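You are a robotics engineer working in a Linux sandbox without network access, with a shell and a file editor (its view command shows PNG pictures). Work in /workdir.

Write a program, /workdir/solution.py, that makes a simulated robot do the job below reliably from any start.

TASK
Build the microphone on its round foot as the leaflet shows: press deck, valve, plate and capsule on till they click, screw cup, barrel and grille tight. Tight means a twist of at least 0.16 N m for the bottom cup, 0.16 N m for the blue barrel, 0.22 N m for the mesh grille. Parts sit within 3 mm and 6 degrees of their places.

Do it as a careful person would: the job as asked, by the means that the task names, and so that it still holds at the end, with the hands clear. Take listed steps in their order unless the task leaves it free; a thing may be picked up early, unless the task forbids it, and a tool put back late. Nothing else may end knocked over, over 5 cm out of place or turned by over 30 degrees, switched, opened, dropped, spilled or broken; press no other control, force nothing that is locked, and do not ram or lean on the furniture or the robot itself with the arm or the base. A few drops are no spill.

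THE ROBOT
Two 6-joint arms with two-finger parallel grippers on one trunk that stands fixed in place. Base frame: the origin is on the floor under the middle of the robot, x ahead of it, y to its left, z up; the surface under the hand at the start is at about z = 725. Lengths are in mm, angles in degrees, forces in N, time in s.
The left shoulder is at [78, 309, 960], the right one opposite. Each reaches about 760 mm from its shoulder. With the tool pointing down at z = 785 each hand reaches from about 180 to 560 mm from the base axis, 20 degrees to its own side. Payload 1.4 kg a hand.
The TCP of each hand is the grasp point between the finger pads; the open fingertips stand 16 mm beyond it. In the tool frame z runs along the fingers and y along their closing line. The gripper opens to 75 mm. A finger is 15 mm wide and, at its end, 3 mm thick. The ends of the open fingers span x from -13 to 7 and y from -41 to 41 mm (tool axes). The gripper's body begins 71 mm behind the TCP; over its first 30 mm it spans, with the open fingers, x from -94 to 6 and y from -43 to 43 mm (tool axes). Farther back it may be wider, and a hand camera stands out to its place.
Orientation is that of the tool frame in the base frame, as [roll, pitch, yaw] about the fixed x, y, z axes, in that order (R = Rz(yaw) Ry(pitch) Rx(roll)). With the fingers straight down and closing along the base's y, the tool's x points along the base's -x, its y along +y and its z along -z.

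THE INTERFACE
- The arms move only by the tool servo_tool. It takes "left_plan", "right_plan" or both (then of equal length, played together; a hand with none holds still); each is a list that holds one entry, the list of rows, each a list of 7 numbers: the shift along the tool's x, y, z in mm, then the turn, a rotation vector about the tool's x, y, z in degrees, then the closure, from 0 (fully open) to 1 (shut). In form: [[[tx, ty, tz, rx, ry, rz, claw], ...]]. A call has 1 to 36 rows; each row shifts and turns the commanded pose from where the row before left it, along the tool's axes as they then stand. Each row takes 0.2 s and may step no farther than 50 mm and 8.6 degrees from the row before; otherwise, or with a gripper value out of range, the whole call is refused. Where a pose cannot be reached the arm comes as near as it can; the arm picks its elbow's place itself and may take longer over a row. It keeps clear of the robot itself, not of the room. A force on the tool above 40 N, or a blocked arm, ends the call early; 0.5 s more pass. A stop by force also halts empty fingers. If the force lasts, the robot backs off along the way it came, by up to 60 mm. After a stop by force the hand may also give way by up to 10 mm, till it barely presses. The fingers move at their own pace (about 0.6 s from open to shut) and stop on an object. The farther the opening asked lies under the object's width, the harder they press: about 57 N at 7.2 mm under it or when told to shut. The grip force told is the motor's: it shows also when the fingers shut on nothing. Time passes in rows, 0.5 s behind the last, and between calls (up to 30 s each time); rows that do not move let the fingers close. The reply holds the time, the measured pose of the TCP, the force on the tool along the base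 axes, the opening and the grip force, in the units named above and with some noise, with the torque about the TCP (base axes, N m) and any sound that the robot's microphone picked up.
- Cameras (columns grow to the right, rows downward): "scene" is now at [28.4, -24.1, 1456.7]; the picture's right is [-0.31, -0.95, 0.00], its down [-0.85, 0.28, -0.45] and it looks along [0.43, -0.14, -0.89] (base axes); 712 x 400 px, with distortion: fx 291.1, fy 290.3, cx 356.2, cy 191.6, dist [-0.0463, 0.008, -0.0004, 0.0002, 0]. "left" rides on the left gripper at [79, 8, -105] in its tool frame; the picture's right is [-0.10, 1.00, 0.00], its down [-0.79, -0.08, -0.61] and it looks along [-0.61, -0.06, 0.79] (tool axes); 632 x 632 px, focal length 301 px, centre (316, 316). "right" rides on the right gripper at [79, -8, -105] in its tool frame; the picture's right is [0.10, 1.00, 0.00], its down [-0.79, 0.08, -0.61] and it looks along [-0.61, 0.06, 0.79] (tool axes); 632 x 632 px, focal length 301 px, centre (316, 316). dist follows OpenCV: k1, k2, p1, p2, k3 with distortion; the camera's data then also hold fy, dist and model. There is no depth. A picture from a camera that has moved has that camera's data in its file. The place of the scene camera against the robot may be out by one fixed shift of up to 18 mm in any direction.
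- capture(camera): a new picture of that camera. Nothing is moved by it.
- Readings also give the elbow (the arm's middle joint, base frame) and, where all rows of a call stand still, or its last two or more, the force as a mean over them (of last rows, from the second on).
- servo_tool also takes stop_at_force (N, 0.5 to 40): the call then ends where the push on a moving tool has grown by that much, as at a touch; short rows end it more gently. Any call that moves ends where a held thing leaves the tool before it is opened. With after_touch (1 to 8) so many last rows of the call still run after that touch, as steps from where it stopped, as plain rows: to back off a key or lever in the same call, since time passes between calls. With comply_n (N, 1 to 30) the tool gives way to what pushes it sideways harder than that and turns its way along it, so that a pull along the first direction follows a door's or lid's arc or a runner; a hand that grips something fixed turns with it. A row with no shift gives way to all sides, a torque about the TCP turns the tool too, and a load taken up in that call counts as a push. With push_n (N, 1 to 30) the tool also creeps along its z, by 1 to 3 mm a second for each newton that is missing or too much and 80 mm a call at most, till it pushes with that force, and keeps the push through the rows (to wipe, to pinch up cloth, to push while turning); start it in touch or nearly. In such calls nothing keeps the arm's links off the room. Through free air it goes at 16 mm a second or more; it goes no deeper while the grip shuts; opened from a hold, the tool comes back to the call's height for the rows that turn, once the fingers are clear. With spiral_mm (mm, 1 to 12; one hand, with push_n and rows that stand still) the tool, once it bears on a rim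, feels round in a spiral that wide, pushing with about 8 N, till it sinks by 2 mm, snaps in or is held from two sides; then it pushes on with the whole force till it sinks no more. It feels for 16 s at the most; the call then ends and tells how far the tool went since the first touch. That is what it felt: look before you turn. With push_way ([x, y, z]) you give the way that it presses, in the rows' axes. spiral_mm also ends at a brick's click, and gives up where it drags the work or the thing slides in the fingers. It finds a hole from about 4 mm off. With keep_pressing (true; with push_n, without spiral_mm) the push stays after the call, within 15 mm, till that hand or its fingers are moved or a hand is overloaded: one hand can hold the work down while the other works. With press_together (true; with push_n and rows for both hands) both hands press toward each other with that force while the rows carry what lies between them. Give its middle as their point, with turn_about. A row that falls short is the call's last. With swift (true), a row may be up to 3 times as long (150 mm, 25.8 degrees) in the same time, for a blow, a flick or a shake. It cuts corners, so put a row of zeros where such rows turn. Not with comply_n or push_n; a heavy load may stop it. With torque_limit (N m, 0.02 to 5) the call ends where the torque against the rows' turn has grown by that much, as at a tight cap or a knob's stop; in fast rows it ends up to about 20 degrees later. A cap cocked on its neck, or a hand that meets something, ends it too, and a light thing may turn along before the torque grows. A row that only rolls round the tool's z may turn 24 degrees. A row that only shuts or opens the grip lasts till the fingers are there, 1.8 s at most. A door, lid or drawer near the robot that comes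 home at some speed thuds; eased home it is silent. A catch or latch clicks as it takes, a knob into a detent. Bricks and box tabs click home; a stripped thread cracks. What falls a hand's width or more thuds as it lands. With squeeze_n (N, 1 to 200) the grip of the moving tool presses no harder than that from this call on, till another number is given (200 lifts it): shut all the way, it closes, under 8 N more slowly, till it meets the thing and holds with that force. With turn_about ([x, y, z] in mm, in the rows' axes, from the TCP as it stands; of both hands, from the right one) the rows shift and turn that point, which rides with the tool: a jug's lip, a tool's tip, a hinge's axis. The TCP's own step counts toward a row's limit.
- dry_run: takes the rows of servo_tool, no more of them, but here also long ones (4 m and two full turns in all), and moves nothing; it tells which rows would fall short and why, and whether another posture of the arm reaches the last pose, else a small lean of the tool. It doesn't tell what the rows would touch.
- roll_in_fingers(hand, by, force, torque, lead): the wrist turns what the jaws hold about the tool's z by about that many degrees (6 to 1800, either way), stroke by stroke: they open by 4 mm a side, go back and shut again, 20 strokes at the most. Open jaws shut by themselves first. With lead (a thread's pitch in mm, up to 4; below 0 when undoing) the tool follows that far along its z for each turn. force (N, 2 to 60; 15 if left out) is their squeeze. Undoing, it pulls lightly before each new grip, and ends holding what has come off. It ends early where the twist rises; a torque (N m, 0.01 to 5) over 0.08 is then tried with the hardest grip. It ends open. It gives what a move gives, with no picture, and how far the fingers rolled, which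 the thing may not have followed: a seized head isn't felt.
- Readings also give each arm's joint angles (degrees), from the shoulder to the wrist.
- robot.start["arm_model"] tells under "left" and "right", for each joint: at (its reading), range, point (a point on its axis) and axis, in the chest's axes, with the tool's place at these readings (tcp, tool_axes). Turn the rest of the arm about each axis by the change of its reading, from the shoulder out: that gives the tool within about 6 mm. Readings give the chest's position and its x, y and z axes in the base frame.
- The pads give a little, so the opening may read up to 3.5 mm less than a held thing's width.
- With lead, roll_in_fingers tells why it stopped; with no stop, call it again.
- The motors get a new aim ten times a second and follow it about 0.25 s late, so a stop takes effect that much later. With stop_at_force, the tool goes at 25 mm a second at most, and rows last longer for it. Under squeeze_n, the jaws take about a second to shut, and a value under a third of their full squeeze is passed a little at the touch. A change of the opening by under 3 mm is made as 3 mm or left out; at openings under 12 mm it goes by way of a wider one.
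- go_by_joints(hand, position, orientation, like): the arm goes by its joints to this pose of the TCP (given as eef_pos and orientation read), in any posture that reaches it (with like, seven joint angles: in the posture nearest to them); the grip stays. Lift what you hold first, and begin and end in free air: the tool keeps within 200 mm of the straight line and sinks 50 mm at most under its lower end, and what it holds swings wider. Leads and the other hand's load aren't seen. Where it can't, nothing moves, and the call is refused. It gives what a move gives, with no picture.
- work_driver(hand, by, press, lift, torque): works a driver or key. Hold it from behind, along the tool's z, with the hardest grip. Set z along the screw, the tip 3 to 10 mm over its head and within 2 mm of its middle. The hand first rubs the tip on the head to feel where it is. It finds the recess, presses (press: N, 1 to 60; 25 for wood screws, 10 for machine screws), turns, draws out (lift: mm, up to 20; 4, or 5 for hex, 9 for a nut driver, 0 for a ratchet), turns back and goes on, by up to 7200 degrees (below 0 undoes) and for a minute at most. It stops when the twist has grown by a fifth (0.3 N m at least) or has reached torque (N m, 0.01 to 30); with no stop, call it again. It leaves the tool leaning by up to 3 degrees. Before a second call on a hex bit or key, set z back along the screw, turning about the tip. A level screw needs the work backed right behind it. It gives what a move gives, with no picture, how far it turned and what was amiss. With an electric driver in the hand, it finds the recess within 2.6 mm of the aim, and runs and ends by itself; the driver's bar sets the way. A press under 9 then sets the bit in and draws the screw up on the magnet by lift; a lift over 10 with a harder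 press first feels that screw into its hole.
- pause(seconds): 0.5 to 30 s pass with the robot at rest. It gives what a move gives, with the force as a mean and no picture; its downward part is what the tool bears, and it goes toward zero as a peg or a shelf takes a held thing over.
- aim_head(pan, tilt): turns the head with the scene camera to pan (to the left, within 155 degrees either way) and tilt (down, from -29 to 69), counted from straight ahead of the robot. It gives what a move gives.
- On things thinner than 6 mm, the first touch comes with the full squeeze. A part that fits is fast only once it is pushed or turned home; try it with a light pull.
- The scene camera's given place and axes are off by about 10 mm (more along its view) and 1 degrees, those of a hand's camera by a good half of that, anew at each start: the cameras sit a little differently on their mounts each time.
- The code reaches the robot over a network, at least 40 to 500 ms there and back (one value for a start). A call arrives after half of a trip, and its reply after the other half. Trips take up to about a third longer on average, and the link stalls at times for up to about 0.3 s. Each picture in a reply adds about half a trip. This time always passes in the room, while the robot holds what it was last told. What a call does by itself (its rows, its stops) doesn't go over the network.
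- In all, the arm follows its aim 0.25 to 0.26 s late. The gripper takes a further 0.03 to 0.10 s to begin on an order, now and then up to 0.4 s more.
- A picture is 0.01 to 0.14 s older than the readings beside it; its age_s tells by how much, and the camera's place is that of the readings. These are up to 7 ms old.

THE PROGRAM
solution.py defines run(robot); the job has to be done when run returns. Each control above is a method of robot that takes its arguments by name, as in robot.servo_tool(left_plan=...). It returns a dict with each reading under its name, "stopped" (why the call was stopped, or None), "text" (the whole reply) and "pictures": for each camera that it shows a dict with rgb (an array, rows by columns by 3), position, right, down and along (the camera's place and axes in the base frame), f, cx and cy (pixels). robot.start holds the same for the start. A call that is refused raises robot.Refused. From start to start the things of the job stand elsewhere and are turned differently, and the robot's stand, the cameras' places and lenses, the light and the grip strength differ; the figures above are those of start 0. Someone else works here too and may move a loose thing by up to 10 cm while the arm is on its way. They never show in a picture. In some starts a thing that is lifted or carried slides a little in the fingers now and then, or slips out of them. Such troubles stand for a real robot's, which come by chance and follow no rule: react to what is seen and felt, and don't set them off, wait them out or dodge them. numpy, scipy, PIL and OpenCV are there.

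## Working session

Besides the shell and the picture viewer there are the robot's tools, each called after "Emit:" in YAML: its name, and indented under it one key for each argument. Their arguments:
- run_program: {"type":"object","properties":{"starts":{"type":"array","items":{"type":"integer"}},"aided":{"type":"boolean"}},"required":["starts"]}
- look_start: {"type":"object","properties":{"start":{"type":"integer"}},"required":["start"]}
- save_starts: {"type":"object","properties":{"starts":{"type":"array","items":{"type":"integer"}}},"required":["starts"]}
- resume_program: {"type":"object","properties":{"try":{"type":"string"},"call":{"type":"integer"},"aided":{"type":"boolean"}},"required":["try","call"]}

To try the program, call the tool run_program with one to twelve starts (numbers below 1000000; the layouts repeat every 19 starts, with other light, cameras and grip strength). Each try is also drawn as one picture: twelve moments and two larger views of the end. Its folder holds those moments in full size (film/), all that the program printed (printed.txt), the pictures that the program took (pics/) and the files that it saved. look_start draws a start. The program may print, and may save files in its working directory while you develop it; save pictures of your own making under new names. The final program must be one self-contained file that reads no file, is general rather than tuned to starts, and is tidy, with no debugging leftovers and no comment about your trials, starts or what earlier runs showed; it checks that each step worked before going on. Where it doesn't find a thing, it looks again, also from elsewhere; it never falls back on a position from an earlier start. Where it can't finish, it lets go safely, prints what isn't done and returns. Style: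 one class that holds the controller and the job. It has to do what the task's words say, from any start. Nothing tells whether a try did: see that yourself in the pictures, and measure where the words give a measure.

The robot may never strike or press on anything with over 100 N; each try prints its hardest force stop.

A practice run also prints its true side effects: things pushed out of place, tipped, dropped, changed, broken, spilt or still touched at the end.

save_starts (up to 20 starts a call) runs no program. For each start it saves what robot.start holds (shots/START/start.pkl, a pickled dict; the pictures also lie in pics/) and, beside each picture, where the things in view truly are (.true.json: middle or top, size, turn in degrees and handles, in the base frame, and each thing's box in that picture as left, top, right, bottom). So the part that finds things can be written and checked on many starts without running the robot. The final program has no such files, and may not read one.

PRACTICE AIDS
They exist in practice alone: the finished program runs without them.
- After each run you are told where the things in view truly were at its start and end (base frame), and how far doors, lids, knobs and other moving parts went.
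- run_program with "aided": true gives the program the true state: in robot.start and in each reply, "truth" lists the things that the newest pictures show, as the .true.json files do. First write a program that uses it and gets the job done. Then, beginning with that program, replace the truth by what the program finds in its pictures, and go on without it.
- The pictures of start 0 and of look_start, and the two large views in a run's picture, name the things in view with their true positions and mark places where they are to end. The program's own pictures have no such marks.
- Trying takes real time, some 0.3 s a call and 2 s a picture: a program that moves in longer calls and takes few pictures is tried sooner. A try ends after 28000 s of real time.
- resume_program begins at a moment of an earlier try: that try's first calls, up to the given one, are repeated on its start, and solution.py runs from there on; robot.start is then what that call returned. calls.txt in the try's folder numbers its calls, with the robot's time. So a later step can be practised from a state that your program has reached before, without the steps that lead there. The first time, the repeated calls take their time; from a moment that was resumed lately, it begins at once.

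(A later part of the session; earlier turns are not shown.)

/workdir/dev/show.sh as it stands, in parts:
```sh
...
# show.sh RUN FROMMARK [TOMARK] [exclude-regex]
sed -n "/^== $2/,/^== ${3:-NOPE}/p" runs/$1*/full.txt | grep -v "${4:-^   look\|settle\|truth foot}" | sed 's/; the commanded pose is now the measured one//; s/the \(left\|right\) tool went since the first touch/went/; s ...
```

Emit:
run_program:
  starts: [58,59,63,64,66,67,68,70,71,72,73,74]
  aided: true

```text
start 58: the program ran to its end; ended at 1751 s after 1141 calls; force stops 0; side effects: none; picture: runs/021_start58/film.png
truly, at the start (base frame, mm): round microphone foot middle [576.0, -99.0, 761.0], turned 111.0 degrees; copper transformer middle [500.0, 199.0, 748.0], turned 48.0 degrees; green circuit card middle [461.0, 198.0, 767.0], turned -90.0 degrees; red trim ring middle [586.0, -305.0, 741.0], turned -116.0 degrees; yellow windscreen middle [421.0, -327.0, 764.0], turned 8.0 degrees; bottom cup middle [460.0, 125.0, 751.0], turned -90.0 degrees; valve deck middle [561.0, 98.0, 752.0], turned 28.0 degrees; slim glass valve middle [586.0, 209.0, 746.0], turned 152.0 degrees; blue barrel middle [386.0, 249.0, 748.0], turned 102.0 degrees; capsule plate middle [371.0, -4.0, 736.0], turned 166.0 degrees; gold capsule middle [539.0, 10.0, 745.0], turned 11.0 degrees; mesh grille middle [386.0, -220.0, 754.0], turned -179.0 degrees; teal t-shirt middle [553.0, 465.0, 760.0], its own corners (two of the hem, then the upper outer ends) [[473.0, 471.0, 727.0], [552.0, 491.0, 726.0], [571.0, 367.0, 726.0], [493.0, 538.0, 728.0]], the middle of its top edge [646.0, 413.0, 727.0], 18% lying open; red synth plug middle [450.0, -426.0, 744.0], turned 0.0 degrees; microphone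 parts board middle [570.0, -30.0, 737.0], turned -90.0 degrees; red synth plug middle [487.0, -426.0, 744.0], turned 0.0 degrees
truly, at the end (base frame, mm): round microphone foot middle [281.0, -27.0, 749.0], turned 163.0 degrees; yellow windscreen middle [421.0, -327.0, 764.0], turned 8.0 degrees; bottom cup middle [281.0, -27.0, 779.0], turned -96.0 degrees; blue barrel middle [281.0, -27.0, 837.0], turned -85.0 degrees; capsule plate middle [281.0, -27.0, 897.0], turned 167.0 degrees; gold capsule middle [281.0, -27.0, 920.0], turned 161.0 degrees; mesh grille middle [386.0, -225.0, 753.0], turned -137.0 degrees; microphone parts board middle [570.0, -30.0, 737.0], turned -90.0 degrees
> cwd /workdir/runs/021_start58
TROUBLE 495 RuntimeError("the cup isn't home") confirm:1716 < confirm:2025 < mount:17
TROUBLE 739 RuntimeError("the card isn't home") confirm:1716 < confirm:2025 < mount:1
TROUBLE 760 RuntimeError("the card isn't home") confirm:1716 < confirm:2025 < mount:1
CRASH f:1929 < photograph:837 < photograph:1992 < look:1383 < look:1994 < <genexpr>:1537 < look_at_work:1537 < release:1698 < release:2040 < mount:1742 < persist:1879 < job:2085 < run:2066 TimeoutErro
> last mark ['capsule_in'] 1751.4 MB 545 cpu 224

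start 59: the program ran to its end; ended at 1241 s after 656 calls; force stops 2, the hardest at 40 N; side effects: none; picture: runs/021_start59/film.png
truly, at the start (base frame, mm): round microphone foot middle [635.0, 57.0, 761.0], turned -99.0 degrees; copper transformer middle [521.0, 111.0, 748.0], turned -88.0 degrees; green circuit card middle [461.0, 248.0, 767.0], turned -90.0 degrees; red trim ring middle [551.0, -223.0, 741.0], turned 19.0 degrees; yellow windscreen middle [360.0, -232.0, 752.0], turned -26.0 degrees; bottom cup middle [614.0, 227.0, 751.0], turned 176.0 degrees; valve deck middle [552.0, 204.0, 752.0], turned 75.0 degrees; slim glass valve middle [463.0, 181.0, 746.0], turned -30.0 degrees; blue barrel middle [387.0, 157.0, 755.0], turned -127.0 degrees; capsule plate middle [467.0, 78.0, 748.0], turned -4.0 degrees; gold capsule middle [533.0, -91.0, 745.0], turned -92.0 degrees; mesh grille middle [379.0, -330.0, 748.0], turned 68.0 degrees; microphone parts board middle [570.0, 20.0, 737.0], turned -90.0 degrees; red synth plug middle [450.0, -376.0, 744.0], turned 0.0 degrees; teal t-shirt middle [553.0, 515.0, 760.0], its own corners (two of the hem, then the upper outer ends) [[473.0, 521.0, 727.0], [552.0, 541.0, 726.0], [571.0, 417.0, 726.0], [493.0, 588.0, 728.0]], the middle of its top edge [646.0, 463.0, 727.0], 18% lying open; red synth plug middle [487.0, -376.0, 744.0], turned 0.0 degrees
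truly, at the end (base frame, mm): round microphone foot middle [281.0, -30.0, 749.0], turned -154.0 degrees; copper transformer middle [521.0, 111.0, 748.0], turned -88.0 degrees; green circuit card middle [461.0, 248.0, 767.0], turned -90.0 degrees; red trim ring middle [281.0, -30.0, 878.0], turned 74.0 degrees; yellow windscreen middle [362.0, -228.0, 752.0], turned -25.0 degrees; bottom cup middle [281.0, -30.0, 779.0], turned 121.0 degrees; valve deck middle [552.0, 204.0, 752.0], turned 75.0 degrees; slim glass valve middle [463.0, 181.0, 746.0], turned -30.0 degrees; blue barrel middle [281.0, -30.0, 837.0], turned 77.0 degrees; gold capsule middle [533.0, -91.0, 745.0], turned -92.0 degrees; mesh grille middle [281.0, -30.0, 915.0], turned -65.0 degrees; red synth plug middle [450.0, -376.0, 744.0], turned 0.0 degrees; red synth plug middle [487.0, -376.0, 744.0], turned 0.0 degrees; red synth lead middle [469.0, -500.0, 740.0]; blue synth plug middle [524.0, -376.0, 744.0], turned 0.0 degrees; blue synth plug middle [561.0, -376.0, 744.0], turned 0.0 degrees
TROUBLE 354 RuntimeError("the plate isn't home") confirm:1716 < confirm:2025 < mount:
TROUBLE 381 RuntimeError("the plate isn't home") confirm:1716 < confirm:2025 < mount:
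TROUBLE 407 RuntimeError("the plate isn't home") confirm:1716 < confirm:2025 < mount:
> SKIP plate KeyError('too many troubles')
TROUBLE 622 RuntimeError("the windscreen isn't between the fingers") lose:1432 < pinc
TROUBLE 638 RuntimeError("the windscreen isn't between the fingers") lose:1432 < pinc
TROUBLE 654 RuntimeError("the windscreen isn't between the fingers") lose:1432 < pinc
> SKIP windscreen KeyError('too many troubles')
> missing ['plate', 'capsule', 'windscreen']
> last mark ['trouble654'] 1240.7 MB 539 cpu 199

start 63: the program did not end by itself; ended at 37 s after 26 calls; force stops 0; side effects: none; picture: runs/021_start63/film.png
truly, at the start (base frame, mm): round microphone foot middle [635.0, 31.0, 761.0], turned 162.0 degrees; copper transformer middle [624.0, 197.0, 748.0], turned -38.0 degrees; green circuit card middle [461.0, 248.0, 767.0], turned -90.0 degrees; red trim ring middle [575.0, -234.0, 741.0], turned 82.0 degrees; yellow windscreen middle [367.0, -281.0, 752.0], turned -137.0 degrees; bottom cup middle [529.0, 157.0, 751.0], turned 90.0 degrees; valve deck middle [539.0, 244.0, 752.0], turned -49.0 degrees; slim glass valve middle [484.0, 131.0, 746.0], turned 28.0 degrees; blue barrel middle [361.0, 314.0, 748.0], turned -77.0 degrees; capsule plate middle [409.0, 8.0, 743.0], turned 164.0 degrees; gold capsule middle [490.0, -123.0, 745.0], turned -127.0 degrees; mesh grille middle [452.0, -240.0, 761.0], turned -23.0 degrees; microphone parts board middle [570.0, 20.0, 737.0], turned -90.0 degrees; red synth plug middle [451.0, -376.0, 744.0], turned 0.0 degrees; red synth plug middle [488.0, -376.0, 744.0], turned 0.0 degrees; blue synth plug middle [524.0, -376.0, 744.0], turned 0.0 degrees
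truly, at the end (base frame, mm): round microphone foot middle [635.0, 31.0, 761.0], turned 162.0 degrees; copper transformer middle [624.0, 197.0, 748.0], turned -38.0 degrees; green circuit card middle [461.0, 248.0, 767.0], turned -90.0 degrees; red trim ring middle [575.0, -234.0, 741.0], turned 82.0 degrees; yellow windscreen middle [367.0, -281.0, 752.0], turned -137.0 degrees; bottom cup middle [529.0, 157.0, 751.0], turned 90.0 degrees; valve deck middle [539.0, 244.0, 752.0], turned -49.0 degrees; slim glass valve middle [484.0, 131.0, 746.0], turned 28.0 degrees; blue barrel middle [361.0, 314.0, 748.0], turned -77.0 degrees; capsule plate middle [409.0, 8.0, 743.0], turned 164.0 degrees; gold capsule middle [490.0, -123.0, 745.0], turned -127.0 degrees; mesh grille middle [452.0, -240.0, 761.0], turned -23.0 degrees; red synth plug middle [451.0, -376.0, 744.0], turned 0.0 degrees; red synth plug middle [488.0, -376.0, 744.0], turned 0.0 degrees; blue synth plug middle [524.0, -376.0, 744.0], turned 0.0 degrees; blue synth plug middle [562.0, -376.0, 744.0], turned 0.0 degrees

start 64: the program ran to its end; ended at 1752 s after 1114 calls; force stops 0; side effects: pb mic band is still touched; picture: runs/021_start64/film.png
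truly, at the start (base frame, mm): round microphone foot middle [537.0, -26.0, 761.0], turned -150.0 degrees; copper transformer middle [475.0, 177.0, 748.0], turned 145.0 degrees; green circuit card middle [411.0, 198.0, 767.0], turned -90.0 degrees; red trim ring middle [549.0, -289.0, 741.0], turned 16.0 degrees; yellow windscreen middle [342.0, -291.0, 758.0], turned -178.0 degrees; bottom cup middle [554.0, 205.0, 751.0], turned -161.0 degrees; valve deck middle [577.0, 102.0, 752.0], turned -113.0 degrees; slim glass valve middle [424.0, 85.0, 746.0], turned -153.0 degrees; blue barrel middle [326.0, 214.0, 753.0], turned -120.0 degrees; capsule plate middle [358.0, 28.0, 743.0], turned 86.0 degrees; gold capsule middle [384.0, -32.0, 744.0], turned -62.0 degrees; mesh grille middle [314.0, -232.0, 748.0], turned -116.0 degrees; teal t-shirt middle [503.0, 465.0, 760.0], its own corners (two of the hem, then the upper outer ends) [[423.0, 471.0, 727.0], [502.0, 491.0, 726.0], [521.0, 367.0, 726.0], [443.0, 538.0, 728.0]], the middle of its top edge [596.0, 413.0, 727.0], 18% lying open; red synth plug middle [400.0, -426.0, 744.0], turned 0.0 degrees; red synth plug middle [437.0, -426.0, 744.0], turned 0.0 degrees; blue synth plug middle [474.0, -426.0, 744.0], turned 0.0 degrees
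truly, at the end (base frame, mm): round microphone foot middle [280.0, -31.0, 749.0], turned -122.0 degrees; red trim ring middle [280.0, -32.0, 951.0], turned 66.0 degrees; yellow windscreen middle [342.0, -291.0, 758.0], turned -178.0 degrees; bottom cup middle [280.0, -31.0, 779.0], turned 155.0 degrees; slim glass valve middle [424.0, 85.0, 746.0], turned -153.0 degrees; blue barrel middle [280.0, -31.0, 837.0], turned 68.0 degrees; capsule plate middle [280.0, -31.0, 897.0], turned -172.0 degrees; gold capsule middle [280.0, -31.0, 920.0], turned -157.0 degrees; mesh grille middle [314.0, -232.0, 748.0], turned -116.0 degrees; microphone parts board middle [520.0, -30.0, 737.0], turned -90.0 degrees
rror("the cup isn't home") confirm:1716 < confirm:2025 < mount:17
TROUBLE 708 RuntimeError('no hand can take the valve') laying:1376 < staging:1353 < p
TROUBLE 708 RuntimeError('no hand can take the valve') laying:1376 < staging:1353 < p
TROUBLE 708 RuntimeError('no hand can take the valve') laying:1376 < staging:1353 < p
> SKIP valve KeyError('too many troubles')
TROUBLE 779 RuntimeError("the card isn't home") confirm:1716 < confirm:2025 < mount:1
CRASH f:1929 < photograph:837 < photograph:1992 < look:1383 < look:1994 < <genexpr>:1537 < look_at_work:1537 < bring:1581 < bring:2024 < mount:1728 < persist:1879 < job:2085 < run:2066 TimeoutError()
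> last mark ['ring_held'] 1752.2 MB 593 cpu 231

start 66: the program did not end by itself; ended at 41 s after 26 calls; force stops 0; side effects: none; picture: runs/021_start66/film.png
truly, at the start (base frame, mm): round microphone foot middle [574.0, -22.0, 761.0], turned -84.0 degrees; copper transformer middle [480.0, 210.0, 748.0], turned -90.0 degrees; green circuit card middle [411.0, 198.0, 767.0], turned -90.0 degrees; red trim ring middle [518.0, -231.0, 741.0], turned -31.0 degrees; yellow windscreen middle [309.0, -205.0, 752.0], turned -124.0 degrees; bottom cup middle [413.0, 96.0, 751.0], turned 2.0 degrees; valve deck middle [530.0, 156.0, 752.0], turned -135.0 degrees; slim glass valve middle [461.0, 92.0, 746.0], turned 103.0 degrees; blue barrel middle [317.0, 265.0, 753.0], turned -112.0 degrees; capsule plate middle [360.0, -8.0, 743.0], turned -100.0 degrees; gold capsule middle [458.0, -145.0, 745.0], turned 33.0 degrees; mesh grille middle [411.0, -209.0, 761.0], turned 66.0 degrees; teal t-shirt middle [503.0, 465.0, 760.0], its own corners (two of the hem, then the upper outer ends) [[423.0, 471.0, 727.0], [502.0, 491.0, 726.0], [521.0, 367.0, 726.0], [443.0, 538.0, 728.0]], the middle of its top edge [596.0, 413.0, 727.0], 18% lying open; microphone parts board middle [520.0, -30.0, 737.0], turned -90.0 degrees; red synth plug middle [400.0, -426.0, 744.0], turned 0.0 degrees; red synth plug middle [437.0, -426.0, 744.0], turned 0.0 degrees
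truly, at the end (base frame, mm): round microphone foot middle [574.0, -22.0, 761.0], turned -84.0 degrees; copper transformer middle [480.0, 210.0, 748.0], turned -90.0 degrees; green circuit card middle [411.0, 198.0, 767.0], turned -90.0 degrees; red trim ring middle [518.0, -231.0, 741.0], turned -31.0 degrees; yellow windscreen middle [309.0, -205.0, 752.0], turned -124.0 degrees; bottom cup middle [413.0, 96.0, 751.0], turned 2.0 degrees; valve deck middle [530.0, 156.0, 752.0], turned -135.0 degrees; slim glass valve middle [461.0, 92.0, 746.0], turned 103.0 degrees; blue barrel middle [317.0, 265.0, 753.0], turned -112.0 degrees; capsule plate middle [360.0, -8.0, 743.0], turned -100.0 degrees; gold capsule middle [458.0, -145.0, 745.0], turned 33.0 degrees; mesh grille middle [411.0, -209.0, 761.0], turned 66.0 degrees; red synth plug middle [400.0, -426.0, 744.0], turned 0.0 degrees; red synth plug middle [437.0, -426.0, 744.0], turned 0.0 degrees; blue synth plug middle [474.0, -426.0, 744.0], turned 0.0 degrees; blue synth plug middle [511.0, -426.0, 744.0], turned 0.0 degrees

start 67: the program ran to its end; ended at 1750 s after 1071 calls; force stops 0; side effects: pb mic valve is still touched; picture: runs/021_start67/film.png
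truly, at the start (base frame, mm): round microphone foot middle [566.0, -77.0, 761.0], turned -19.0 degrees; copper transformer middle [579.0, 57.0, 748.0], turned -61.0 degrees; green circuit card middle [461.0, 198.0, 767.0], turned -90.0 degrees; red trim ring middle [540.0, -283.0, 741.0], turned 83.0 degrees; yellow windscreen middle [430.0, -337.0, 764.0], turned 163.0 degrees; bottom cup middle [621.0, 150.0, 751.0], turned -85.0 degrees; valve deck middle [529.0, 123.0, 752.0], turned -125.0 degrees; slim glass valve middle [455.0, 153.0, 746.0], turned -41.0 degrees; blue barrel middle [369.0, 159.0, 753.0], turned 122.0 degrees; capsule plate middle [380.0, -44.0, 736.0], turned 109.0 degrees; gold capsule middle [448.0, -68.0, 745.0], turned 88.0 degrees; mesh grille middle [368.0, -202.0, 748.0], turned 124.0 degrees; red synth plug middle [450.0, -426.0, 744.0], turned 0.0 degrees; red synth plug middle [487.0, -426.0, 744.0], turned 0.0 degrees; blue synth plug middle [524.0, -426.0, 744.0], turned 0.0 degrees; microphone parts board middle [570.0, -30.0, 737.0], turned -90.0 degrees
truly, at the end (base frame, mm): round microphone foot middle [260.0, -1.0, 749.0], turned 32.0 degrees; green circuit card middle [461.0, 198.0, 767.0], turned -90.0 degrees; red trim ring middle [540.0, -283.0, 741.0], turned 83.0 degrees; yellow windscreen middle [430.0, -337.0, 764.0], turned 163.0 degrees; bottom cup middle [260.0, -1.0, 779.0], turned -89.0 degrees; valve deck middle [260.0, -1.0, 808.0], turned 107.0 degrees; slim glass valve middle [262.0, -5.0, 857.0], turned -170.0 degrees; blue barrel middle [367.0, 159.0, 753.0], turned 123.0 degrees; capsule plate middle [380.0, -44.0, 736.0], turned 109.0 degrees; gold capsule middle [448.0, -68.0, 745.0], turned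 88.0 degrees; mesh grille middle [368.0, -202.0, 748.0], turned 124.0 degrees; microphone parts board middle [570.0, -30.0, 737.0], turned -90.0 degrees; teal t-shirt middle [553.0, 465.0, 760.0], its own corners (two of the hem, then the upper outer ends) [[473.0, 471.0, 727.0], [552.0, 491.0, 726.0], [571.0, 367.0, 726.0], [493.0, 538.0, 728.0]], the middle of its top edge [646.0, 413.0, 727.0], 18% lying open
> cwd /workdir/runs/021_start67
TROUBLE 543 RuntimeError("the cup isn't home") confirm:1716 < confirm:2025 < mount:17
TROUBLE 1030 RuntimeError("the valve isn't between the fingers") lose:1432 < pinch:14
CRASH f:1929 < send:1139 < follow:1180 < travel:1198 < watch:1532 < watch:2049 < bring:1574 < bring:2024 < mount:1728 < persist:1879 < job:2085 < run:2066 TimeoutError()
> last mark ['trouble1030'] 1750.3 MB 539 cpu 216

start 68: the program ran to its end; ended at 1754 s after 853 calls; force stops 0; side effects: pb mic barrel is still touched; picture: runs/021_start68/film.png
truly, at the start (base frame, mm): round microphone foot middle [569.0, -86.0, 761.0], turned -152.0 degrees; copper transformer middle [585.0, 151.0, 748.0], turned 75.0 degrees; green circuit card middle [411.0, 198.0, 767.0], turned -90.0 degrees; red trim ring middle [558.0, -270.0, 741.0], turned -152.0 degrees; yellow windscreen middle [312.0, -353.0, 752.0], turned -81.0 degrees; bottom cup middle [410.0, 125.0, 751.0], turned -90.0 degrees; valve deck middle [478.0, 170.0, 752.0], turned -25.0 degrees; slim glass valve middle [465.0, 82.0, 746.0], turned -155.0 degrees; blue barrel middle [341.0, 323.0, 748.0], turned 126.0 degrees; capsule plate middle [379.0, -138.0, 748.0], turned -63.0 degrees; gold capsule middle [320.0, -17.0, 733.0], turned 11.0 degrees; mesh grille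 middle [314.0, -226.0, 748.0], turned 152.0 degrees; teal t-shirt middle [503.0, 465.0, 760.0], its own corners (two of the hem, then the upper outer ends) [[423.0, 471.0, 727.0], [502.0, 491.0, 726.0], [521.0, 367.0, 726.0], [443.0, 538.0, 728.0]], the middle of its top edge [596.0, 413.0, 727.0], 18% lying open; red synth plug middle [400.0, -426.0, 744.0], turned 0.0 degrees; microphone parts board middle [520.0, -30.0, 737.0], turned -90.0 degrees; red synth plug middle [437.0, -426.0, 744.0], turned 0.0 degrees
truly, at the end (base frame, mm): round microphone foot middle [282.0, -26.0, 749.0], turned -99.0 degrees; green circuit card middle [435.0, 204.0, 746.0], turned -91.0 degrees; red trim ring middle [558.0, -270.0, 741.0], turned -152.0 degrees; yellow windscreen middle [312.0, -353.0, 752.0], turned -81.0 degrees; bottom cup middle [282.0, -26.0, 779.0], turned -103.0 degrees; slim glass valve middle [341.0, -130.0, 734.0], turned 40.0 degrees; blue barrel middle [282.0, -26.0, 841.0], turned -90.0 degrees; capsule plate middle [379.0, -138.0, 748.0], turned -62.0 degrees; gold capsule middle [255.0, 222.0, 733.0], turned -179.0 degrees; mesh grille middle [314.0, -226.0, 748.0], turned 152.0 degrees; microphone parts board middle [520.0, -30.0, 737.0], turned -90.0 degrees; red synth plug middle [400.0, -426.0, 744.0], turned 0.0 degrees; red synth plug middle [437.0, -426.0, 744.0], turned 0.0 degrees; blue synth plug middle [474.0, -426.0, 744.0], turned 0.0 degrees; blue synth plug middle [511.0, -426.0, 744.0], turned 0.0 degrees; green synth plug middle [548.0, -426.0, 744.0], turned 0.0 degrees
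pinch:145
TROUBLE 547 RuntimeError('no hand can take the valve') laying:1376 < staging:1353 < p
> SKIP valve KeyError('too many troubles')
TROUBLE 681 RuntimeError("the card doesn't go in") enter:1604 < enter:2013 < mount:17
TROUBLE 695 RuntimeError("the card isn't where it was") lose:1432 < sight:1423 < appr
TROUBLE 765 RuntimeError("the card isn't to be seen") locate:1806 < persist:1878
> SKIP card KeyError('too many troubles')
TROUBLE 775 RuntimeError('the barrel has slipped out of the fingers') lose:1432 < sen
CRASH f:1929 < send:1139 < lean_on:1482 < lean_on:2015 < screw:1652 < mount:1740 < persist:1879 < job:2085 < run:2066 TimeoutError()
> last mark ['barrel_in'] 1753.6 MB 542 cpu 260

start 70: the program ran to its end; ended at 1605 s after 1049 calls; force stops 0; side effects: none; picture: runs/021_start70/film.png
truly, at the start (base frame, mm): round microphone foot middle [579.0, 31.0, 761.0], turned 153.0 degrees; copper transformer middle [520.0, 205.0, 748.0], turned -59.0 degrees; green circuit card middle [409.0, 205.0, 767.0], turned -90.0 degrees; red trim ring middle [564.0, -217.0, 741.0], turned 91.0 degrees; yellow windscreen middle [325.0, -334.0, 752.0], turned 135.0 degrees; bottom cup middle [408.0, 132.0, 751.0], turned -90.0 degrees; valve deck middle [483.0, 146.0, 752.0], turned -90.0 degrees; slim glass valve middle [565.0, 174.0, 746.0], turned -25.0 degrees; blue barrel middle [311.0, 221.0, 748.0], turned 16.0 degrees; capsule plate middle [447.0, -48.0, 748.0], turned -148.0 degrees; gold capsule middle [515.0, -132.0, 745.0], turned -30.0 degrees; mesh grille middle [321.0, -214.0, 749.0], turned 95.0 degrees; teal t-shirt middle [503.0, 465.0, 760.0], its own corners (two of the hem, then the upper outer ends) [[423.0,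 471.0, 727.0], [502.0, 491.0, 726.0], [521.0, 367.0, 726.0], [443.0, 538.0, 728.0]], the middle of its top edge [596.0, 413.0, 727.0], 18% lying open; microphone parts board middle [516.0, -24.0, 737.0], turned -90.0 degrees; red synth plug middle [400.0, -426.0, 744.0], turned 0.0 degrees; red synth plug middle [437.0, -426.0, 744.0], turned 0.0 degrees
truly, at the end (base frame, mm): round microphone foot middle [282.0, -27.0, 749.0], turned 85.0 degrees; copper transformer middle [520.0, 205.0, 748.0], turned -59.0 degrees; green circuit card middle [409.0, 205.0, 767.0], turned -90.0 degrees; red trim ring middle [564.0, -217.0, 741.0], turned 91.0 degrees; yellow windscreen middle [325.0, -334.0, 752.0], turned 135.0 degrees; bottom cup middle [282.0, -27.0, 779.0], turned -124.0 degrees; valve deck middle [483.0, 146.0, 752.0], turned -90.0 degrees; slim glass valve middle [565.0, 174.0, 746.0], turned -25.0 degrees; blue barrel middle [269.0, 241.0, 779.0], turned 101.0 degrees; capsule plate middle [447.0, -48.0, 748.0], turned -148.0 degrees; gold capsule middle [515.0, -132.0, 745.0], turned -30.0 degrees; mesh grille middle [321.0, -214.0, 749.0], turned 95.0 degrees; red synth plug middle [400.0, -426.0, 744.0], turned 0.0 degrees; red synth plug middle [437.0, -426.0, 744.0], turned 0.0 degrees; blue synth plug middle [474.0, -426.0, 744.0], turned 0.0 degrees; teal t-shirt middle [503.0, 465.0, 760.0], its own corners (two of the hem, then the upper outer ends) [[423.0, 471.0, 727.0], [502.0, 491.0, 726.0], [521.0, 367.0, 726.0], [443.0, 538.0, 728.0]], the middle of its top edge [596.0, 413.0, 727.0], 18% lying open
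> cwd /workdir/runs/021_start70
TROUBLE 497 RuntimeError("the cup isn't home") confirm:1716 < confirm:2025 < mount:17
TROUBLE 726 RuntimeError("the barrel doesn't go in") enter:1604 < enter:2013 < mount:
TROUBLE 922 RuntimeError("the barrel doesn't go in") enter:1604 < enter:2013 < mount:
TROUBLE 1037 RuntimeError("the barrel doesn't go in") enter:1604 < enter:2013 < mount
> SKIP barrel KeyError('too many troubles')
> missing ['barrel', 'plate', 'capsule', 'ring', 'grille', 'windscreen']
> last mark ['trouble1037'] 1605.1 MB 508 cpu 225

start 71: the program ran to its end; ended at 1754 s after 1158 calls; force stops 0; side effects: none; picture: runs/021_start71/film.png
truly, at the start (base frame, mm): round microphone foot middle [526.0, -74.0, 761.0], turned 18.0 degrees; copper transformer middle [581.0, 185.0, 748.0], turned 120.0 degrees; green circuit card middle [411.0, 198.0, 767.0], turned -90.0 degrees; red trim ring middle [520.0, -276.0, 741.0], turned -51.0 degrees; yellow windscreen middle [333.0, -204.0, 752.0], turned 27.0 degrees; bottom cup middle [453.0, 201.0, 751.0], turned 6.0 degrees; valve deck middle [470.0, 115.0, 752.0], turned -7.0 degrees; slim glass valve middle [540.0, 78.0, 746.0], turned 52.0 degrees; blue barrel middle [306.0, 180.0, 748.0], turned 123.0 degrees; capsule plate middle [342.0, -81.0, 736.0], turned 166.0 degrees; gold capsule middle [397.0, -13.0, 745.0], turned -176.0 degrees; mesh grille middle [332.0, -340.0, 748.0], turned -27.0 degrees; red synth plug middle [400.0, -426.0, 744.0], turned 0.0 degrees; red synth plug middle [437.0, -426.0, 744.0], turned 0.0 degrees; blue synth plug middle [474.0, -426.0, 744.0], turned 0.0 degrees; blue synth plug middle [511.0, -426.0, 744.0], turned 0.0 degrees
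truly, at the end (base frame, mm): round microphone foot middle [272.0, -29.0, 749.0], turned 53.0 degrees; red trim ring middle [520.0, -276.0, 741.0], turned -51.0 degrees; yellow windscreen middle [333.0, -204.0, 752.0], turned 27.0 degrees; bottom cup middle [272.0, -29.0, 779.0], turned -49.0 degrees; blue barrel middle [272.0, -29.0, 837.0], turned -64.0 degrees; capsule plate middle [272.0, -29.0, 897.0], turned 175.0 degrees; gold capsule middle [397.0, -13.0, 745.0], turned -176.0 degrees; mesh grille middle [332.0, -340.0, 748.0], turned -27.0 degrees; microphone parts board middle [520.0, -30.0, 737.0], turned -90.0 degrees; red synth plug middle [400.0, -426.0, 744.0], turned 0.0 degrees; red synth plug middle [437.0, -426.0, 744.0], turned 0.0 degrees; blue synth plug middle [474.0, -426.0, 744.0], turned 0.0 degrees; red synth lead middle [419.0, -550.0, 740.0]; blue synth plug middle [511.0, -426.0, 744.0], turned 0.0 degrees; green synth plug middle [548.0, -426.0, 744.0], turned 0.0 degrees; blue synth lead middle [493.0, -550.0, 740.0]
> cwd /workdir/runs/021_start71
TROUBLE 527 RuntimeError("the cup isn't home") confirm:1716 < confirm:2025 < mount:17
TROUBLE 804 RuntimeError("the valve doesn't go in") enter:1604 < enter:2013 < mount:1
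TROUBLE 980 RuntimeError('the barrel has slipped out of the fingers') lose:1432 < sen
CRASH f:1929 < photograph:837 < photograph:1992 < look:1383 < look:1994 < sight:1418 < approach:1438 < fetch:1844 < mount:1726 < persist:1879 < job:2085 < run:2066 TimeoutError()
> last mark ['plate_done'] 1754.3 MB 506 cpu 244

start 72: the program ran to its end; ended at 1751 s after 1006 calls; force stops 0; side effects: pb mic barrel is still touched; picture: runs/021_start72/film.png
truly, at the start (base frame, mm): round microphone foot middle [530.0, -46.0, 761.0], turned -106.0 degrees; copper transformer middle [480.0, 210.0, 748.0], turned -90.0 degrees; green circuit card middle [411.0, 198.0, 767.0], turned -90.0 degrees; red trim ring middle [549.0, -240.0, 741.0], turned -73.0 degrees; yellow windscreen middle [352.0, -308.0, 760.0], turned -71.0 degrees; bottom cup middle [461.0, 158.0, 751.0], turned -95.0 degrees; valve deck middle [472.0, 75.0, 752.0], turned -12.0 degrees; slim glass valve middle [558.0, 81.0, 746.0], turned 70.0 degrees; blue barrel middle [302.0, 232.0, 749.0], turned -137.0 degrees; capsule plate middle [413.0, -164.0, 749.0], turned 101.0 degrees; gold capsule middle [381.0, -40.0, 744.0], turned -50.0 degrees; mesh grille middle [330.0, -216.0, 748.0], turned 178.0 degrees; teal t-shirt middle [503.0, 465.0, 760.0], its own corners (two of the hem, then the upper outer ends) [[423.0, 471.0, 727.0], [502.0, 491.0, 726.0], [521.0, 367.0, 726.0], [443.0, 538.0, 728.0]], the middle of its top edge [596.0, 413.0, 727.0], 18% lying open; red synth plug middle [400.0, -426.0, 744.0], turned 0.0 degrees; microphone parts board middle [520.0, -30.0, 737.0], turned -90.0 degrees; red synth plug middle [437.0, -426.0, 744.0], turned 0.0 degrees
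truly, at the end (base frame, mm): round microphone foot middle [278.0, -39.0, 750.0], turned -56.0 degrees; green circuit card middle [284.0, -31.0, 839.0], turned -39.0 degrees; red trim ring middle [549.0, -240.0, 741.0], turned -73.0 degrees; yellow windscreen middle [352.0, -308.0, 760.0], turned -71.0 degrees; bottom cup middle [278.0, -39.0, 779.0], turned -93.0 degrees; slim glass valve middle [346.0, 82.0, 734.0], turned 84.0 degrees; blue barrel middle [278.0, -39.0, 837.0], turned -105.0 degrees; capsule plate middle [413.0, -164.0, 749.0], turned 101.0 degrees; gold capsule middle [255.0, -339.0, 733.0], turned 180.0 degrees; mesh grille middle [330.0, -216.0, 748.0], turned 178.0 degrees; microphone parts board middle [520.0, -30.0, 737.0], turned -90.0 degrees; red synth plug middle [400.0, -426.0, 744.0], turned 0.0 degrees; red synth plug middle [437.0, -426.0, 744.0], turned 0.0 degrees; blue synth plug middle [474.0, -426.0, 744.0], turned 0.0 degrees; red synth lead middle [419.0, -550.0, 740.0]; wide lead board middle [530.0, -513.0, 731.0], turned 0.0 degrees
> cwd /workdir/runs/021_start72
TROUBLE 547 RuntimeError("the cup isn't home") confirm:1716 < confirm:2025 < mount:17
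TROUBLE 768 RuntimeError("the valve isn't to be seen in its fit") lose:1432 < release
TROUBLE 777 RuntimeError('no hand can take the valve') laying:1376 < staging:1353 < p
TROUBLE 777 RuntimeError('no hand can take the valve') laying:1376 < staging:1353 < p
> SKIP valve KeyError('too many troubles')
CRASH f:1929 < send:1139 < lean_on:1482 < lean_on:2015 < tighten:1674 < screw:1668 < mount:1740 < persist:1879 < job:2085 < run:2066 TimeoutError()
> last mark ['barrel_in'] 1750.7 MB 542 cpu 228

start 73: the program ran to its end; ended at 1752 s after 1146 calls; force stops 1, the hardest at 45 N; side effects: pb mic barrel is still touched; picture: runs/021_start73/film.png
truly, at the start (base frame, mm): round microphone foot middle [558.0, -59.0, 761.0], turned 142.0 degrees; copper transformer middle [633.0, 133.0, 748.0], turned -33.0 degrees; green circuit card middle [461.0, 198.0, 767.0], turned -90.0 degrees; red trim ring middle [570.0, -232.0, 741.0], turned 112.0 degrees; yellow windscreen middle [390.0, -237.0, 758.0], turned -31.0 degrees; bottom cup middle [475.0, 148.0, 751.0], turned 2.0 degrees; valve deck middle [570.0, 208.0, 752.0], turned 171.0 degrees; slim glass valve middle [575.0, 80.0, 746.0], turned 149.0 degrees; blue barrel middle [358.0, 274.0, 748.0], turned 158.0 degrees; capsule plate middle [389.0, -84.0, 736.0], turned -22.0 degrees; gold capsule middle [428.0, -8.0, 745.0], turned -165.0 degrees; mesh grille middle [363.0, -354.0, 748.0], turned 108.0 degrees; teal t-shirt middle [553.0, 465.0, 760.0], its own corners (two of the hem, then the upper outer ends) [[473.0, 471.0, 727.0], [552.0, 491.0, 726.0], [571.0, 367.0, 726.0], [493.0, 538.0, 728.0]], the middle of its top edge [646.0, 413.0, 727.0], 18% lying open; microphone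 parts board middle [570.0, -30.0, 737.0], turned -90.0 degrees; red synth plug middle [450.0, -426.0, 744.0], turned 0.0 degrees; red synth plug middle [487.0, -426.0, 744.0], turned 0.0 degrees
truly, at the end (base frame, mm): round microphone foot middle [274.0, -28.0, 749.0], turned 177.0 degrees; copper transformer middle [633.0, 133.0, 748.0], turned -33.0 degrees; green circuit card middle [459.0, 198.0, 767.0], turned -90.0 degrees; red trim ring middle [570.0, -232.0, 741.0], turned 112.0 degrees; yellow windscreen middle [390.0, -237.0, 758.0], turned -31.0 degrees; bottom cup middle [274.0, -28.0, 779.0], turned -29.0 degrees; valve deck middle [570.0, 208.0, 752.0], turned 171.0 degrees; slim glass valve middle [575.0, 80.0, 746.0], turned 149.0 degrees; blue barrel middle [274.0, -28.0, 839.0], turned -3.0 degrees; capsule plate middle [389.0, -84.0, 736.0], turned -22.0 degrees; gold capsule middle [428.0, -8.0, 745.0], turned -165.0 degrees; mesh grille middle [363.0, -354.0, 748.0], turned 108.0 degrees; microphone parts board middle [570.0, -30.0, 737.0], turned -90.0 degrees; teal t-shirt middle [553.0, 465.0, 760.0], its own corners (two of the hem, then the upper outer ends) [[473.0, 471.0, 727.0], [552.0, 491.0, 726.0], [571.0, 367.0, 726.0], [493.0, 538.0, 728.0]], the middle of its top edge [646.0, 413.0, 727.0], 18% lying open
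> cwd /workdir/runs/021_start73
TROUBLE 516 RuntimeError("the cup isn't home") confirm:1716 < confirm:2025 < mount:17
TROUBLE 606 RuntimeError("the barrel doesn't lie right in the fingers") take:1464 < f
TROUBLE 679 RuntimeError('the barrel has slipped out of the fingers') lose:1432 < sen
CRASH f:1929 < send:1139 < lean_on:1482 < lean_on:2015 < tighten:1674 < screw:1668 < mount:1740 < persist:1879 < job:2085 < run:2066 TimeoutError()
> last mark ['trouble679'] 1751.7 MB 507 cpu 187

start 74: the program ran to its end; ended at 1751 s after 1185 calls; force stops 0; side effects: pb mic barrel is still touched; picture: runs/021_start74/film.png
truly, at the start (base frame, mm): round microphone foot middle [572.0, -3.0, 761.0], turned -144.0 degrees; copper transformer middle [534.0, 199.0, 748.0], turned 33.0 degrees; green circuit card middle [411.0, 198.0, 767.0], turned -90.0 degrees; red trim ring middle [570.0, -237.0, 741.0], turned -83.0 degrees; yellow windscreen middle [347.0, -331.0, 759.0], turned -23.0 degrees; bottom cup middle [410.0, 125.0, 751.0], turned -90.0 degrees; valve deck middle [512.0, 121.0, 752.0], turned 89.0 degrees; slim glass valve middle [399.0, 89.0, 746.0], turned 95.0 degrees; blue barrel middle [381.0, 282.0, 760.0], turned 70.0 degrees; capsule plate middle [325.0, 27.0, 736.0], turned -132.0 degrees; gold capsule middle [447.0, -178.0, 745.0], turned 26.0 degrees; mesh grille middle [323.0, -235.0, 748.0], turned -43.0 degrees; microphone parts board middle [520.0, -30.0, 737.0], turned -90.0 degrees; red synth plug middle [400.0, -426.0, 744.0], turned 0.0 degrees; red synth plug middle [437.0, -426.0, 744.0], turned 0.0 degrees; blue synth plug middle [474.0, -426.0, 744.0], turned 0.0 degrees
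truly, at the end (base frame, mm): round microphone foot middle [284.0, -13.0, 749.0], turned -97.0 degrees; green circuit card middle [354.0, 28.0, 739.0], turned 89.0 degrees; yellow windscreen middle [347.0, -331.0, 759.0], turned -22.0 degrees; bottom cup middle [284.0, -13.0, 779.0], turned -87.0 degrees; slim glass valve middle [399.0, 80.0, 746.0], turned 90.0 degrees; blue barrel middle [284.0, -13.0, 837.0], turned -97.0 degrees; capsule plate middle [259.0, 251.0, 736.0], turned -149.0 degrees; gold capsule middle [447.0, -178.0, 745.0], turned 26.0 degrees; mesh grille middle [323.0, -235.0, 748.0], turned -43.0 degrees; microphone parts board middle [520.0, -30.0, 737.0], turned -90.0 degrees; teal t-shirt middle [503.0, 465.0, 760.0], its own corners (two of the hem, then the upper outer ends) [[423.0, 471.0, 727.0], [502.0, 491.0, 726.0], [521.0, 367.0, 726.0], [443.0, 538.0, 728.0]], the middle of its top edge [596.0, 413.0, 727.0], 18% lying open
< staging:1353 < p
TROUBLE 260 RuntimeError('no hand can take the valve') laying:1376 < staging:1353 < p
> SKIP valve KeyError('too many troubles')
TROUBLE 299 RuntimeError("the card isn't to be seen in its fit") lose:1432 < release:
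TROUBLE 308 RuntimeError('no hand can take the card') laying:1376 < staging:1353 < pl
TROUBLE 308 RuntimeError('no hand can take the card') laying:1376 < staging:1353 < pl
> SKIP card KeyError('too many troubles')
TROUBLE 823 RuntimeError("the barrel isn't home") confirm:1716 < confirm:2025 < mount
CRASH f:1929 < send:1139 < tighten:1677 < screw:1668 < mount:1740 < persist:1879 < job:2085 < run:2066 TimeoutError()
> last mark ['trouble823'] 1751.2 MB 542 cpu 187
```

```bash
cd /workdir; grep -h "twist\|stroke\|  ! " runs/021_start58/full.txt | sed 's/; the commanded pose is now the measured one//; s/  */ /g' | cut -c1-150 | sed -n '6,40p'; echo; grep -h "twist" runs/021_start59/full.txt | sed 's/  */ /g' | cut -c1-150 | head -30
```

```text
 rel stroke 134 lag 0.0 cup [-0.9 0.35 1.56] tilt [-0.42 -0.14] t 250.7 F [ 0.3 2.9 -0.6] [0.39, 0.21, -0.08] w 46.0
 twist 2 J6 62.2 lag 1.4 F [-1.3 -1.1 17.6] [-0.17, -0.1, 0.1] foot 165.0 [281.0, -28.0] rel 108.0
 twist 3 J6 63.3 lag 1.3 F [-1.1 0. 17.2] [-0.22, -0.13, 0.09] foot 165.0 [281.0, -28.0] rel 107.0
 twist 4 J6 64.2 lag 1.4 F [-1.5 0. 16.5] [-0.23, -0.16, 0.05] foot 165.0 [281.0, -28.0] rel 106.0
 twist 5 J6 65.3 lag 1.3 F [-1.9 -0.1 16.6] [-0.19, -0.24, 0.1] foot 165.0 [281.0, -28.0] rel 104.0
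 twist 6 J6 66.4 lag 1.2 F [-2.6 0.3 15.6] [-0.23, -0.25, 0.08] foot 165.0 [281.0, -28.0] rel 103.0
 twist 7 J6 66.8 lag 1.8 F [-2.7 -0.4 16.8] [-0.32, -0.22, 0.1] foot 165.0 [281.0, -28.0] rel 103.0
 twist 8 J6 67.6 lag 2.0 F [-3.1 1.2 17.9] [-0.34, -0.25, 0.07] foot 165.0 [281.0, -28.0] rel 102.0
 twist 9 J6 68.9 lag 1.7 F [-3. -1.1 19.2] [-0.32, -0.18, 0.09] foot 165.0 [281.0, -28.0] rel 100.0
 ! 130 servo_tool 272.9 {'stopped in row 3 (left hand)': 'the torque grew by the amount asked'}
 rel stroke 4 lag 0.0 cup [-0.42 1.47 -0.7 ] tilt [ 0.17 -0.19] t 272.9 F [-1.5 6.2 -0.7] [-0.33, -0.13, -0.05] w 45.8
 twist 2 J6 49.6 lag 1.3 F [ 0.1 0.3 16.1] [-0.2, -0.24, 0.12] foot 165.0 [281.0, -28.0] rel 98.0
 twist 3 J6 50.5 lag 1.4 F [-2. 0.1 16.5] [-0.2, -0.23, 0.13] foot 165.0 [281.0, -28.0] rel 97.0
 twist 4 J6 51.5 lag 1.5 F [-2.5 0.3 16. ] [-0.22, -0.3, 0.1] foot 165.0 [281.0, -28.0] rel 96.0
 twist 5 J6 52.5 lag 1.4 F [-1.9 -1.4 17.6] [-0.15, -0.27, 0.04] foot 165.0 [281.0, -28.0] rel 95.0
 twist 6 J6 53.6 lag 1.4 F [-2.3 -0.8 19. ] [-0.17, -0.31, 0.11] foot 165.0 [281.0, -28.0] rel 94.0
 twist 7 J6 54.3 lag 1.6 F [-2.3 -1.1 18.5] [-0.23, -0.29, 0.08] foot 165.0 [281.0, -28.0] rel 93.0
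 twist 8 J6 55.2 lag 1.8 F [-3.2 -0.4 16.9] [-0.25, -0.38, 0.1] foot 165.0 [281.0, -28.0] rel 92.0
 twist 9 J6 56.0 lag 1.9 F [-4.3 0.9 17.1] [-0.29, -0.4, 0.05] foot 165.0 [281.0, -28.0] rel 91.0
 ! 148 servo_tool 294.3 {'stopped in row 3 (left hand)': 'the torque grew by the amount asked'}
 rel stroke 5 lag 0.0 cup [-0.44 0.83 -0.71] tilt [0.22 0.05] t 294.3 F [-1.2 4.2 -0.8] [-0.06, 0.16, -0.11] w 45.8
 twist 2 J6 37.4 lag 1.2 F [-1. -0.9 16.9] [-0.07, -0.15, 0.08] foot 165.0 [281.0, -28.0] rel 88.0
 twist 3 J6 38.4 lag 1.3 F [-1.4 -0.4 16.6] [-0.15, -0.25, 0.08] foot 165.0 [281.0, -28.0] rel 87.0
 twist 4 J6 39.2 lag 1.5 F [-1.5 -0.3 18. ] [-0.2, -0.26, 0.04] foot 165.0 [281.0, -28.0] rel 86.0
 twist 5 J6 40.0 lag 1.6 F [-3.2 -0.5 17.7] [-0.15, -0.32, 0.11] foot 165.0 [281.0, -28.0] rel 85.0
 twist 6 J6 40.8 lag 1.8 F [-2.3 0.2 17.5] [-0.14, -0.35, 0.1] foot 165.0 [281.0, -28.0] rel 84.0
 twist 7 J6 42.1 lag 1.6 F [-3.4 0.5 17.3] [-0.12, -0.38, 0.08] foot 165.0 [281.0, -28.0] rel 83.0
 twist 8 J6 43.0 lag 1.7 F [-2.8 0.2 17.8] [-0.09, -0.38, 0.11] foot 165.0 [281.0, -28.0] rel 82.0
 twist 9 J6 43.8 lag 1.8 F [-3.3 0.3 18.2] [-0.17, -0.42, 0.09] foot 165.0 [281.0, -28.0] rel 81.0
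 ! 167 servo_tool 316.5 {'stopped in row 3 (left hand)': 'the torque grew by the amount asked'}
 rel stroke 3 lag 0.0 cup [-1.27 0.39 -0.33] tilt [0.47 0.25] t 316.5 F [-1.1 5.4 -1.7] [-0.01, 0.18, -0.08] w 45.8
 twist 2 J6 25.1 lag 1.5 F [-0.7 -0.1 17. ] [-0.04, -0.01, 0.12] foot 165.0 [281.0, -28.0] rel 79.0
 twist 3 J6 26.0 lag 1.6 F [-0.8 0.1 17.1] [-0.09, -0.18, 0.08] foot 165.0 [281.0, -28.0] rel 78.0
 twist 4 J6 26.9 lag 1.7 F [-1.4 0.7 16.8] [-0.07, -0.24, 0.1] foot 165.0 [281.0, -28.0] rel 77.0
 twist 5 J6 28.1 lag 1.5 F [-1. -2. 17.3] [-0.08, -0.24, 0.09] foot 165.0 [281.0, -28.0] rel 76.0

 twist 2 J6 -16.3 lag 1.9 F [-1.2 0.2 17.5] [0.09, -0.19, 0.14] foot -151.0 [281.0, -29.0] rel 275.0
 twist 3 J6 -15.7 lag 2.3 F [-0.6 -2.1 15.9] [0.0, -0.06, 0.3] foot -151.0 [281.0, -29.0] rel 275.0
 twist 4 J6 -15.0 lag 2.6 F [-1.2 -1.1 15.3] [0.02, -0.09, 0.32] foot -151.0 [281.0, -29.0] rel 275.0
 twist 5 J6 -12.9 lag 1.5 F [-2.7 -2. 17.7] [0.12, -0.17, 0.07] foot -151.0 [281.0, -29.0] rel 275.0
 twist 6 J6 -11.8 lag 1.4 F [ 0.5 -3.8 18.2] [0.22, -0.18, 0.07] foot -151.0 [281.0, -29.0] rel 275.0
 twist 7 J6 -11.7 lag 2.2 F [ 0.3 -3.9 17.2] [0.31, -0.25, 0.1] foot -151.0 [281.0, -29.0] rel 275.0
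 twist 8 J6 -11.3 lag 2.9 F [-0.5 -2.3 18.2] [0.25, -0.27, 0.25] foot -151.0 [281.0, -29.0] rel 275.0
 twist 9 J6 -11.0 lag 3.6 F [-3. -1.3 17.1] [0.29, -0.38, 0.33] foot -151.0 [281.0, -29.0] rel 275.0
 twist 2 J6 -30.0 lag 1.9 F [-0.5 -0.6 17.6] [0.18, -0.16, 0.16] foot -153.0 [281.0, -30.0] rel 275.0
 twist 3 J6 -29.6 lag 2.5 F [-0.2 -1.1 16.3] [0.13, -0.13, 0.31] foot -153.0 [281.0, -30.0] rel 275.0
 twist 4 J6 -29.2 lag 3.1 F [-1.3 -0.3 16.4] [0.1, -0.15, 0.41] foot -153.0 [281.0, -30.0] rel 275.0
 twist 5 J6 -28.8 lag 3.7 F [-1.6 -0.2 16.6] [0.08, -0.13, 0.49] foot -153.0 [281.0, -30.0] rel 275.0
 twist 6 J6 -28.3 lag 4.2 F [-2.4 -0.8 17.3] [0.11, -0.12, 0.57] foot -153.0 [281.0, -30.0] rel 275.0
 twist 2 J6 -28.4 lag 1.9 F [ 0.2 -1.3 17.3] [0.01, -0.09, 0.11] foot -154.0 [281.0, -29.0] rel 231.0
 twist 3 J6 -28.3 lag 2.8 F [-2.3 0.5 16.5] [0.05, -0.18, 0.29] foot -154.0 [281.0, -29.0] rel 231.0
 twist 4 J6 -28.2 lag 3.7 F [ 0.1 -2.9 17.3] [0.17, -0.13, 0.46] foot -154.0 [281.0, -29.0] rel 231.0
 twist 5 J6 -27.9 lag 4.4 F [-1.2 -0.5 16.1] [0.28, -0.16, 0.54] foot -154.0 [281.0, -29.0] rel 231.0
 twist 2 J6 -85.9 lag 1.9 F [ 0.3 -0.6 15.9] [-0.28, 0.27, 0.14] foot -154.0 [281.0, -29.0] rel 93.0
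 twist 3 J6 -85.7 lag 2.8 F [ 0.4 -0.6 16. ] [-0.31, 0.27, 0.27] foot -154.0 [281.0, -29.0] rel 93.0
 twist 4 J6 -85.1 lag 3.1 F [ 0.6 0.5 16.5] [-0.35, 0.24, 0.37] foot -154.0 [281.0, -29.0] rel 92.0
 twist 5 J6 -84.3 lag 3.3 F [ 2.7 1.9 16.4] [-0.52, 0.27, 0.39] foot -154.0 [281.0, -29.0] rel 91.0
 twist 6 J6 -83.2 lag 3.3 F [ 1.4 0.9 16.5] [-0.54, 0.33, 0.38] foot -154.0 [281.0, -29.0] rel 90.0
 twist 7 J6 -82.4 lag 3.5 F [ 3.5 2. 15.9] [-0.55, 0.36, 0.37] foot -154.0 [281.0, -29.0] rel 90.0
 twist 8 J6 -81.8 lag 3.9 F [ 2.3 0.9 15.9] [-0.56, 0.38, 0.4] foot -154.0 [281.0, -29.0] rel 89.0
 twist 9 J6 -81.2 lag 4.3 F [ 2.4 0.3 15.5] [-0.54, 0.34, 0.45] foot -154.0 [281.0, -30.0] rel 89.0
```

```bash
cd /workdir; for s in 58 64 67 68 70 71 72 73 74; do echo "## $s"; grep -h "rel stroke\|stopped in row" runs/021_start$s/full.txt | sed 's/.*stopped in row \([0-9]*\).*: .\(the [a-z]*\).*/[\1]/; s/ *rel stroke \([-0-9]*\) lag [-0-9.]* \([a-z]\).*/\2\1/' | tr '\n' ' ' | cut -c1-420; echo; done
```

```text
## 58
c134 c149 c149 c148 [21] c134 [3] c4 [3] c5 [3] c3 [3] c4 [4] c8 [4] c9 [9] c40 [4] c5 [4] c8 [7] c33 [4] c7 [4] c11 [10] c57 [3] c3 [3] c4 [4] c8 [6] c29 [4] c7 [4] c5 [4] c7 b2 b3 b2 b2 b2 b3 b149 b149 b149 b149 b149 b149 b149 [14] b80 

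## 64
c90 [3] c4 [3] c4 [3] c5 [4] c5 c65 [4] c6 [3] c3 [3] c5 [4] c5 [4] c10 c70 [4] c7 [4] c15 [3] c5 [3] c4 [4] c8 [7] c32 [4] c5 [4] c13 c67 [3] c4 [3] c5 [4] c9 c111 c149 c149 [15] c93 b150 b150 b150 b150 b149 b150 b150 [6] b27 [4] b6 [4] b6 

## 67
c67 [3] c4 [4] c6 [4] c13 [7] c32 [4] c8 [6] c32 [4] c5 [4] c14 [7] c30 [4] c9 [4] c5 [4] c11 c55 [4] c7 [4] c7 [4] c14 [4] c13 [5] c20 [6] c29 [4] c6 [4] c7 [6] c28 [4] c10 [16] c95 [3] c4 [3] c5 [4] c6 [4] c9 [4] c18 [4] c12 [9] c47 [10] c54 [3] c4 [3] c4 [4] c5 [4] c9 [4] c14 [5] c24 c88 [9] c42 

## 68
c134 c149 c149 c149 c149 c149 c149 [8] c47 [4] c4 [7] 

## 70
[18] c110 [3] c4 [3] c4 [3] c4 [6] c26 [4] c5 [4] c5 [5] c11 [4] c12 c111 [19] c121 [3] c5 [3] c3 [3] c4 [4] c6 [6] c24 [4] c8 [4] c15 [5] c22 [4] c12 c111 [20] c137 c0 [3] c3 c111 [19] c121 [3] c2 

## 71
[9] c49 [4] c6 [5] c23 [4] c5 [4] c11 c61 [3] c3 [4] c4 [3] c4 [4] c9 c62 [3] c5 [3] c4 [4] c8 [7] c31 [4] c6 [4] c13 [8] c38 [4] c5 [4] c17 [5] c19 [7] c27 [4] c5 [4] c8 c126 c148 c148 [16] c99 [5] b149 b149 b149 b149 b150 b150 b149 [9] b44 

## 72
[17] c102 [3] c5 [4] c5 [4] c10 [4] c18 [4] c9 [8] c34 [4] c12 [4] c6 [4] c6 [9] c47 [4] c13 [4] c14 [7] c32 [4] c6 [8] c38 [4] c5 [4] c10 [4] c8 [7] c30 [4] c6 [6] c23 [6] c24 [4] c11 c111 c149 c149 [10] c59 [4] c4 [4] c4 b150 b150 b150 b150 b150 b150 b150 [6] b29 

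## 73
c89 [3] c5 [3] c5 [4] c5 [4] c6 [4] c11 [4] c11 [5] c23 [4] c11 c78 [3] c3 [3] c6 [4] c5 [4] c8 [4] c7 [5] c18 c71 [3] c3 [3] c3 [3] c5 [4] c7 [4] c15 [4] c11 [6] c32 c111 c149 c149 [15] c94 [9] b149 b150 b149 [21] b137 [3] b4 [3] b5 [3] b4 [4] b6 [4] b7 [4] b13 [6] b27 [4] b9 [9] b44 [4] b6 [4] b9 [7] b39 [4] b6 [4] b7 [4] b7 [6] b27 [5] b20 [4] b15 [5] b22 

## 74
[3] c4 c149 c149 c149 c149 c149 c149 c148 [5] c15 [22] b140 [4] b6 [3] b5 [4] b6 [3] b5 [9] b45 [3] b4 [4] b7 [5] b20 [4] b8 [12] b72 [3] b5 [3] b4 [3] b5 [4] b8 [8] b35 [7] b27 [4] b6 [3] b4 [11] b60 [4] b6 [4] b7 [4] b6 [4] b11 [4] b6 [9] b42 [4] b11 [5] b12 [9] b46 [4] b10 [4] b11 [11] b55 [4] b5 [4] b11 [4] b11 [4] b11 [7] b32 [4] b6 [7] b38 [4] b6 [6] b31 [4] b12 [4] b10 
```

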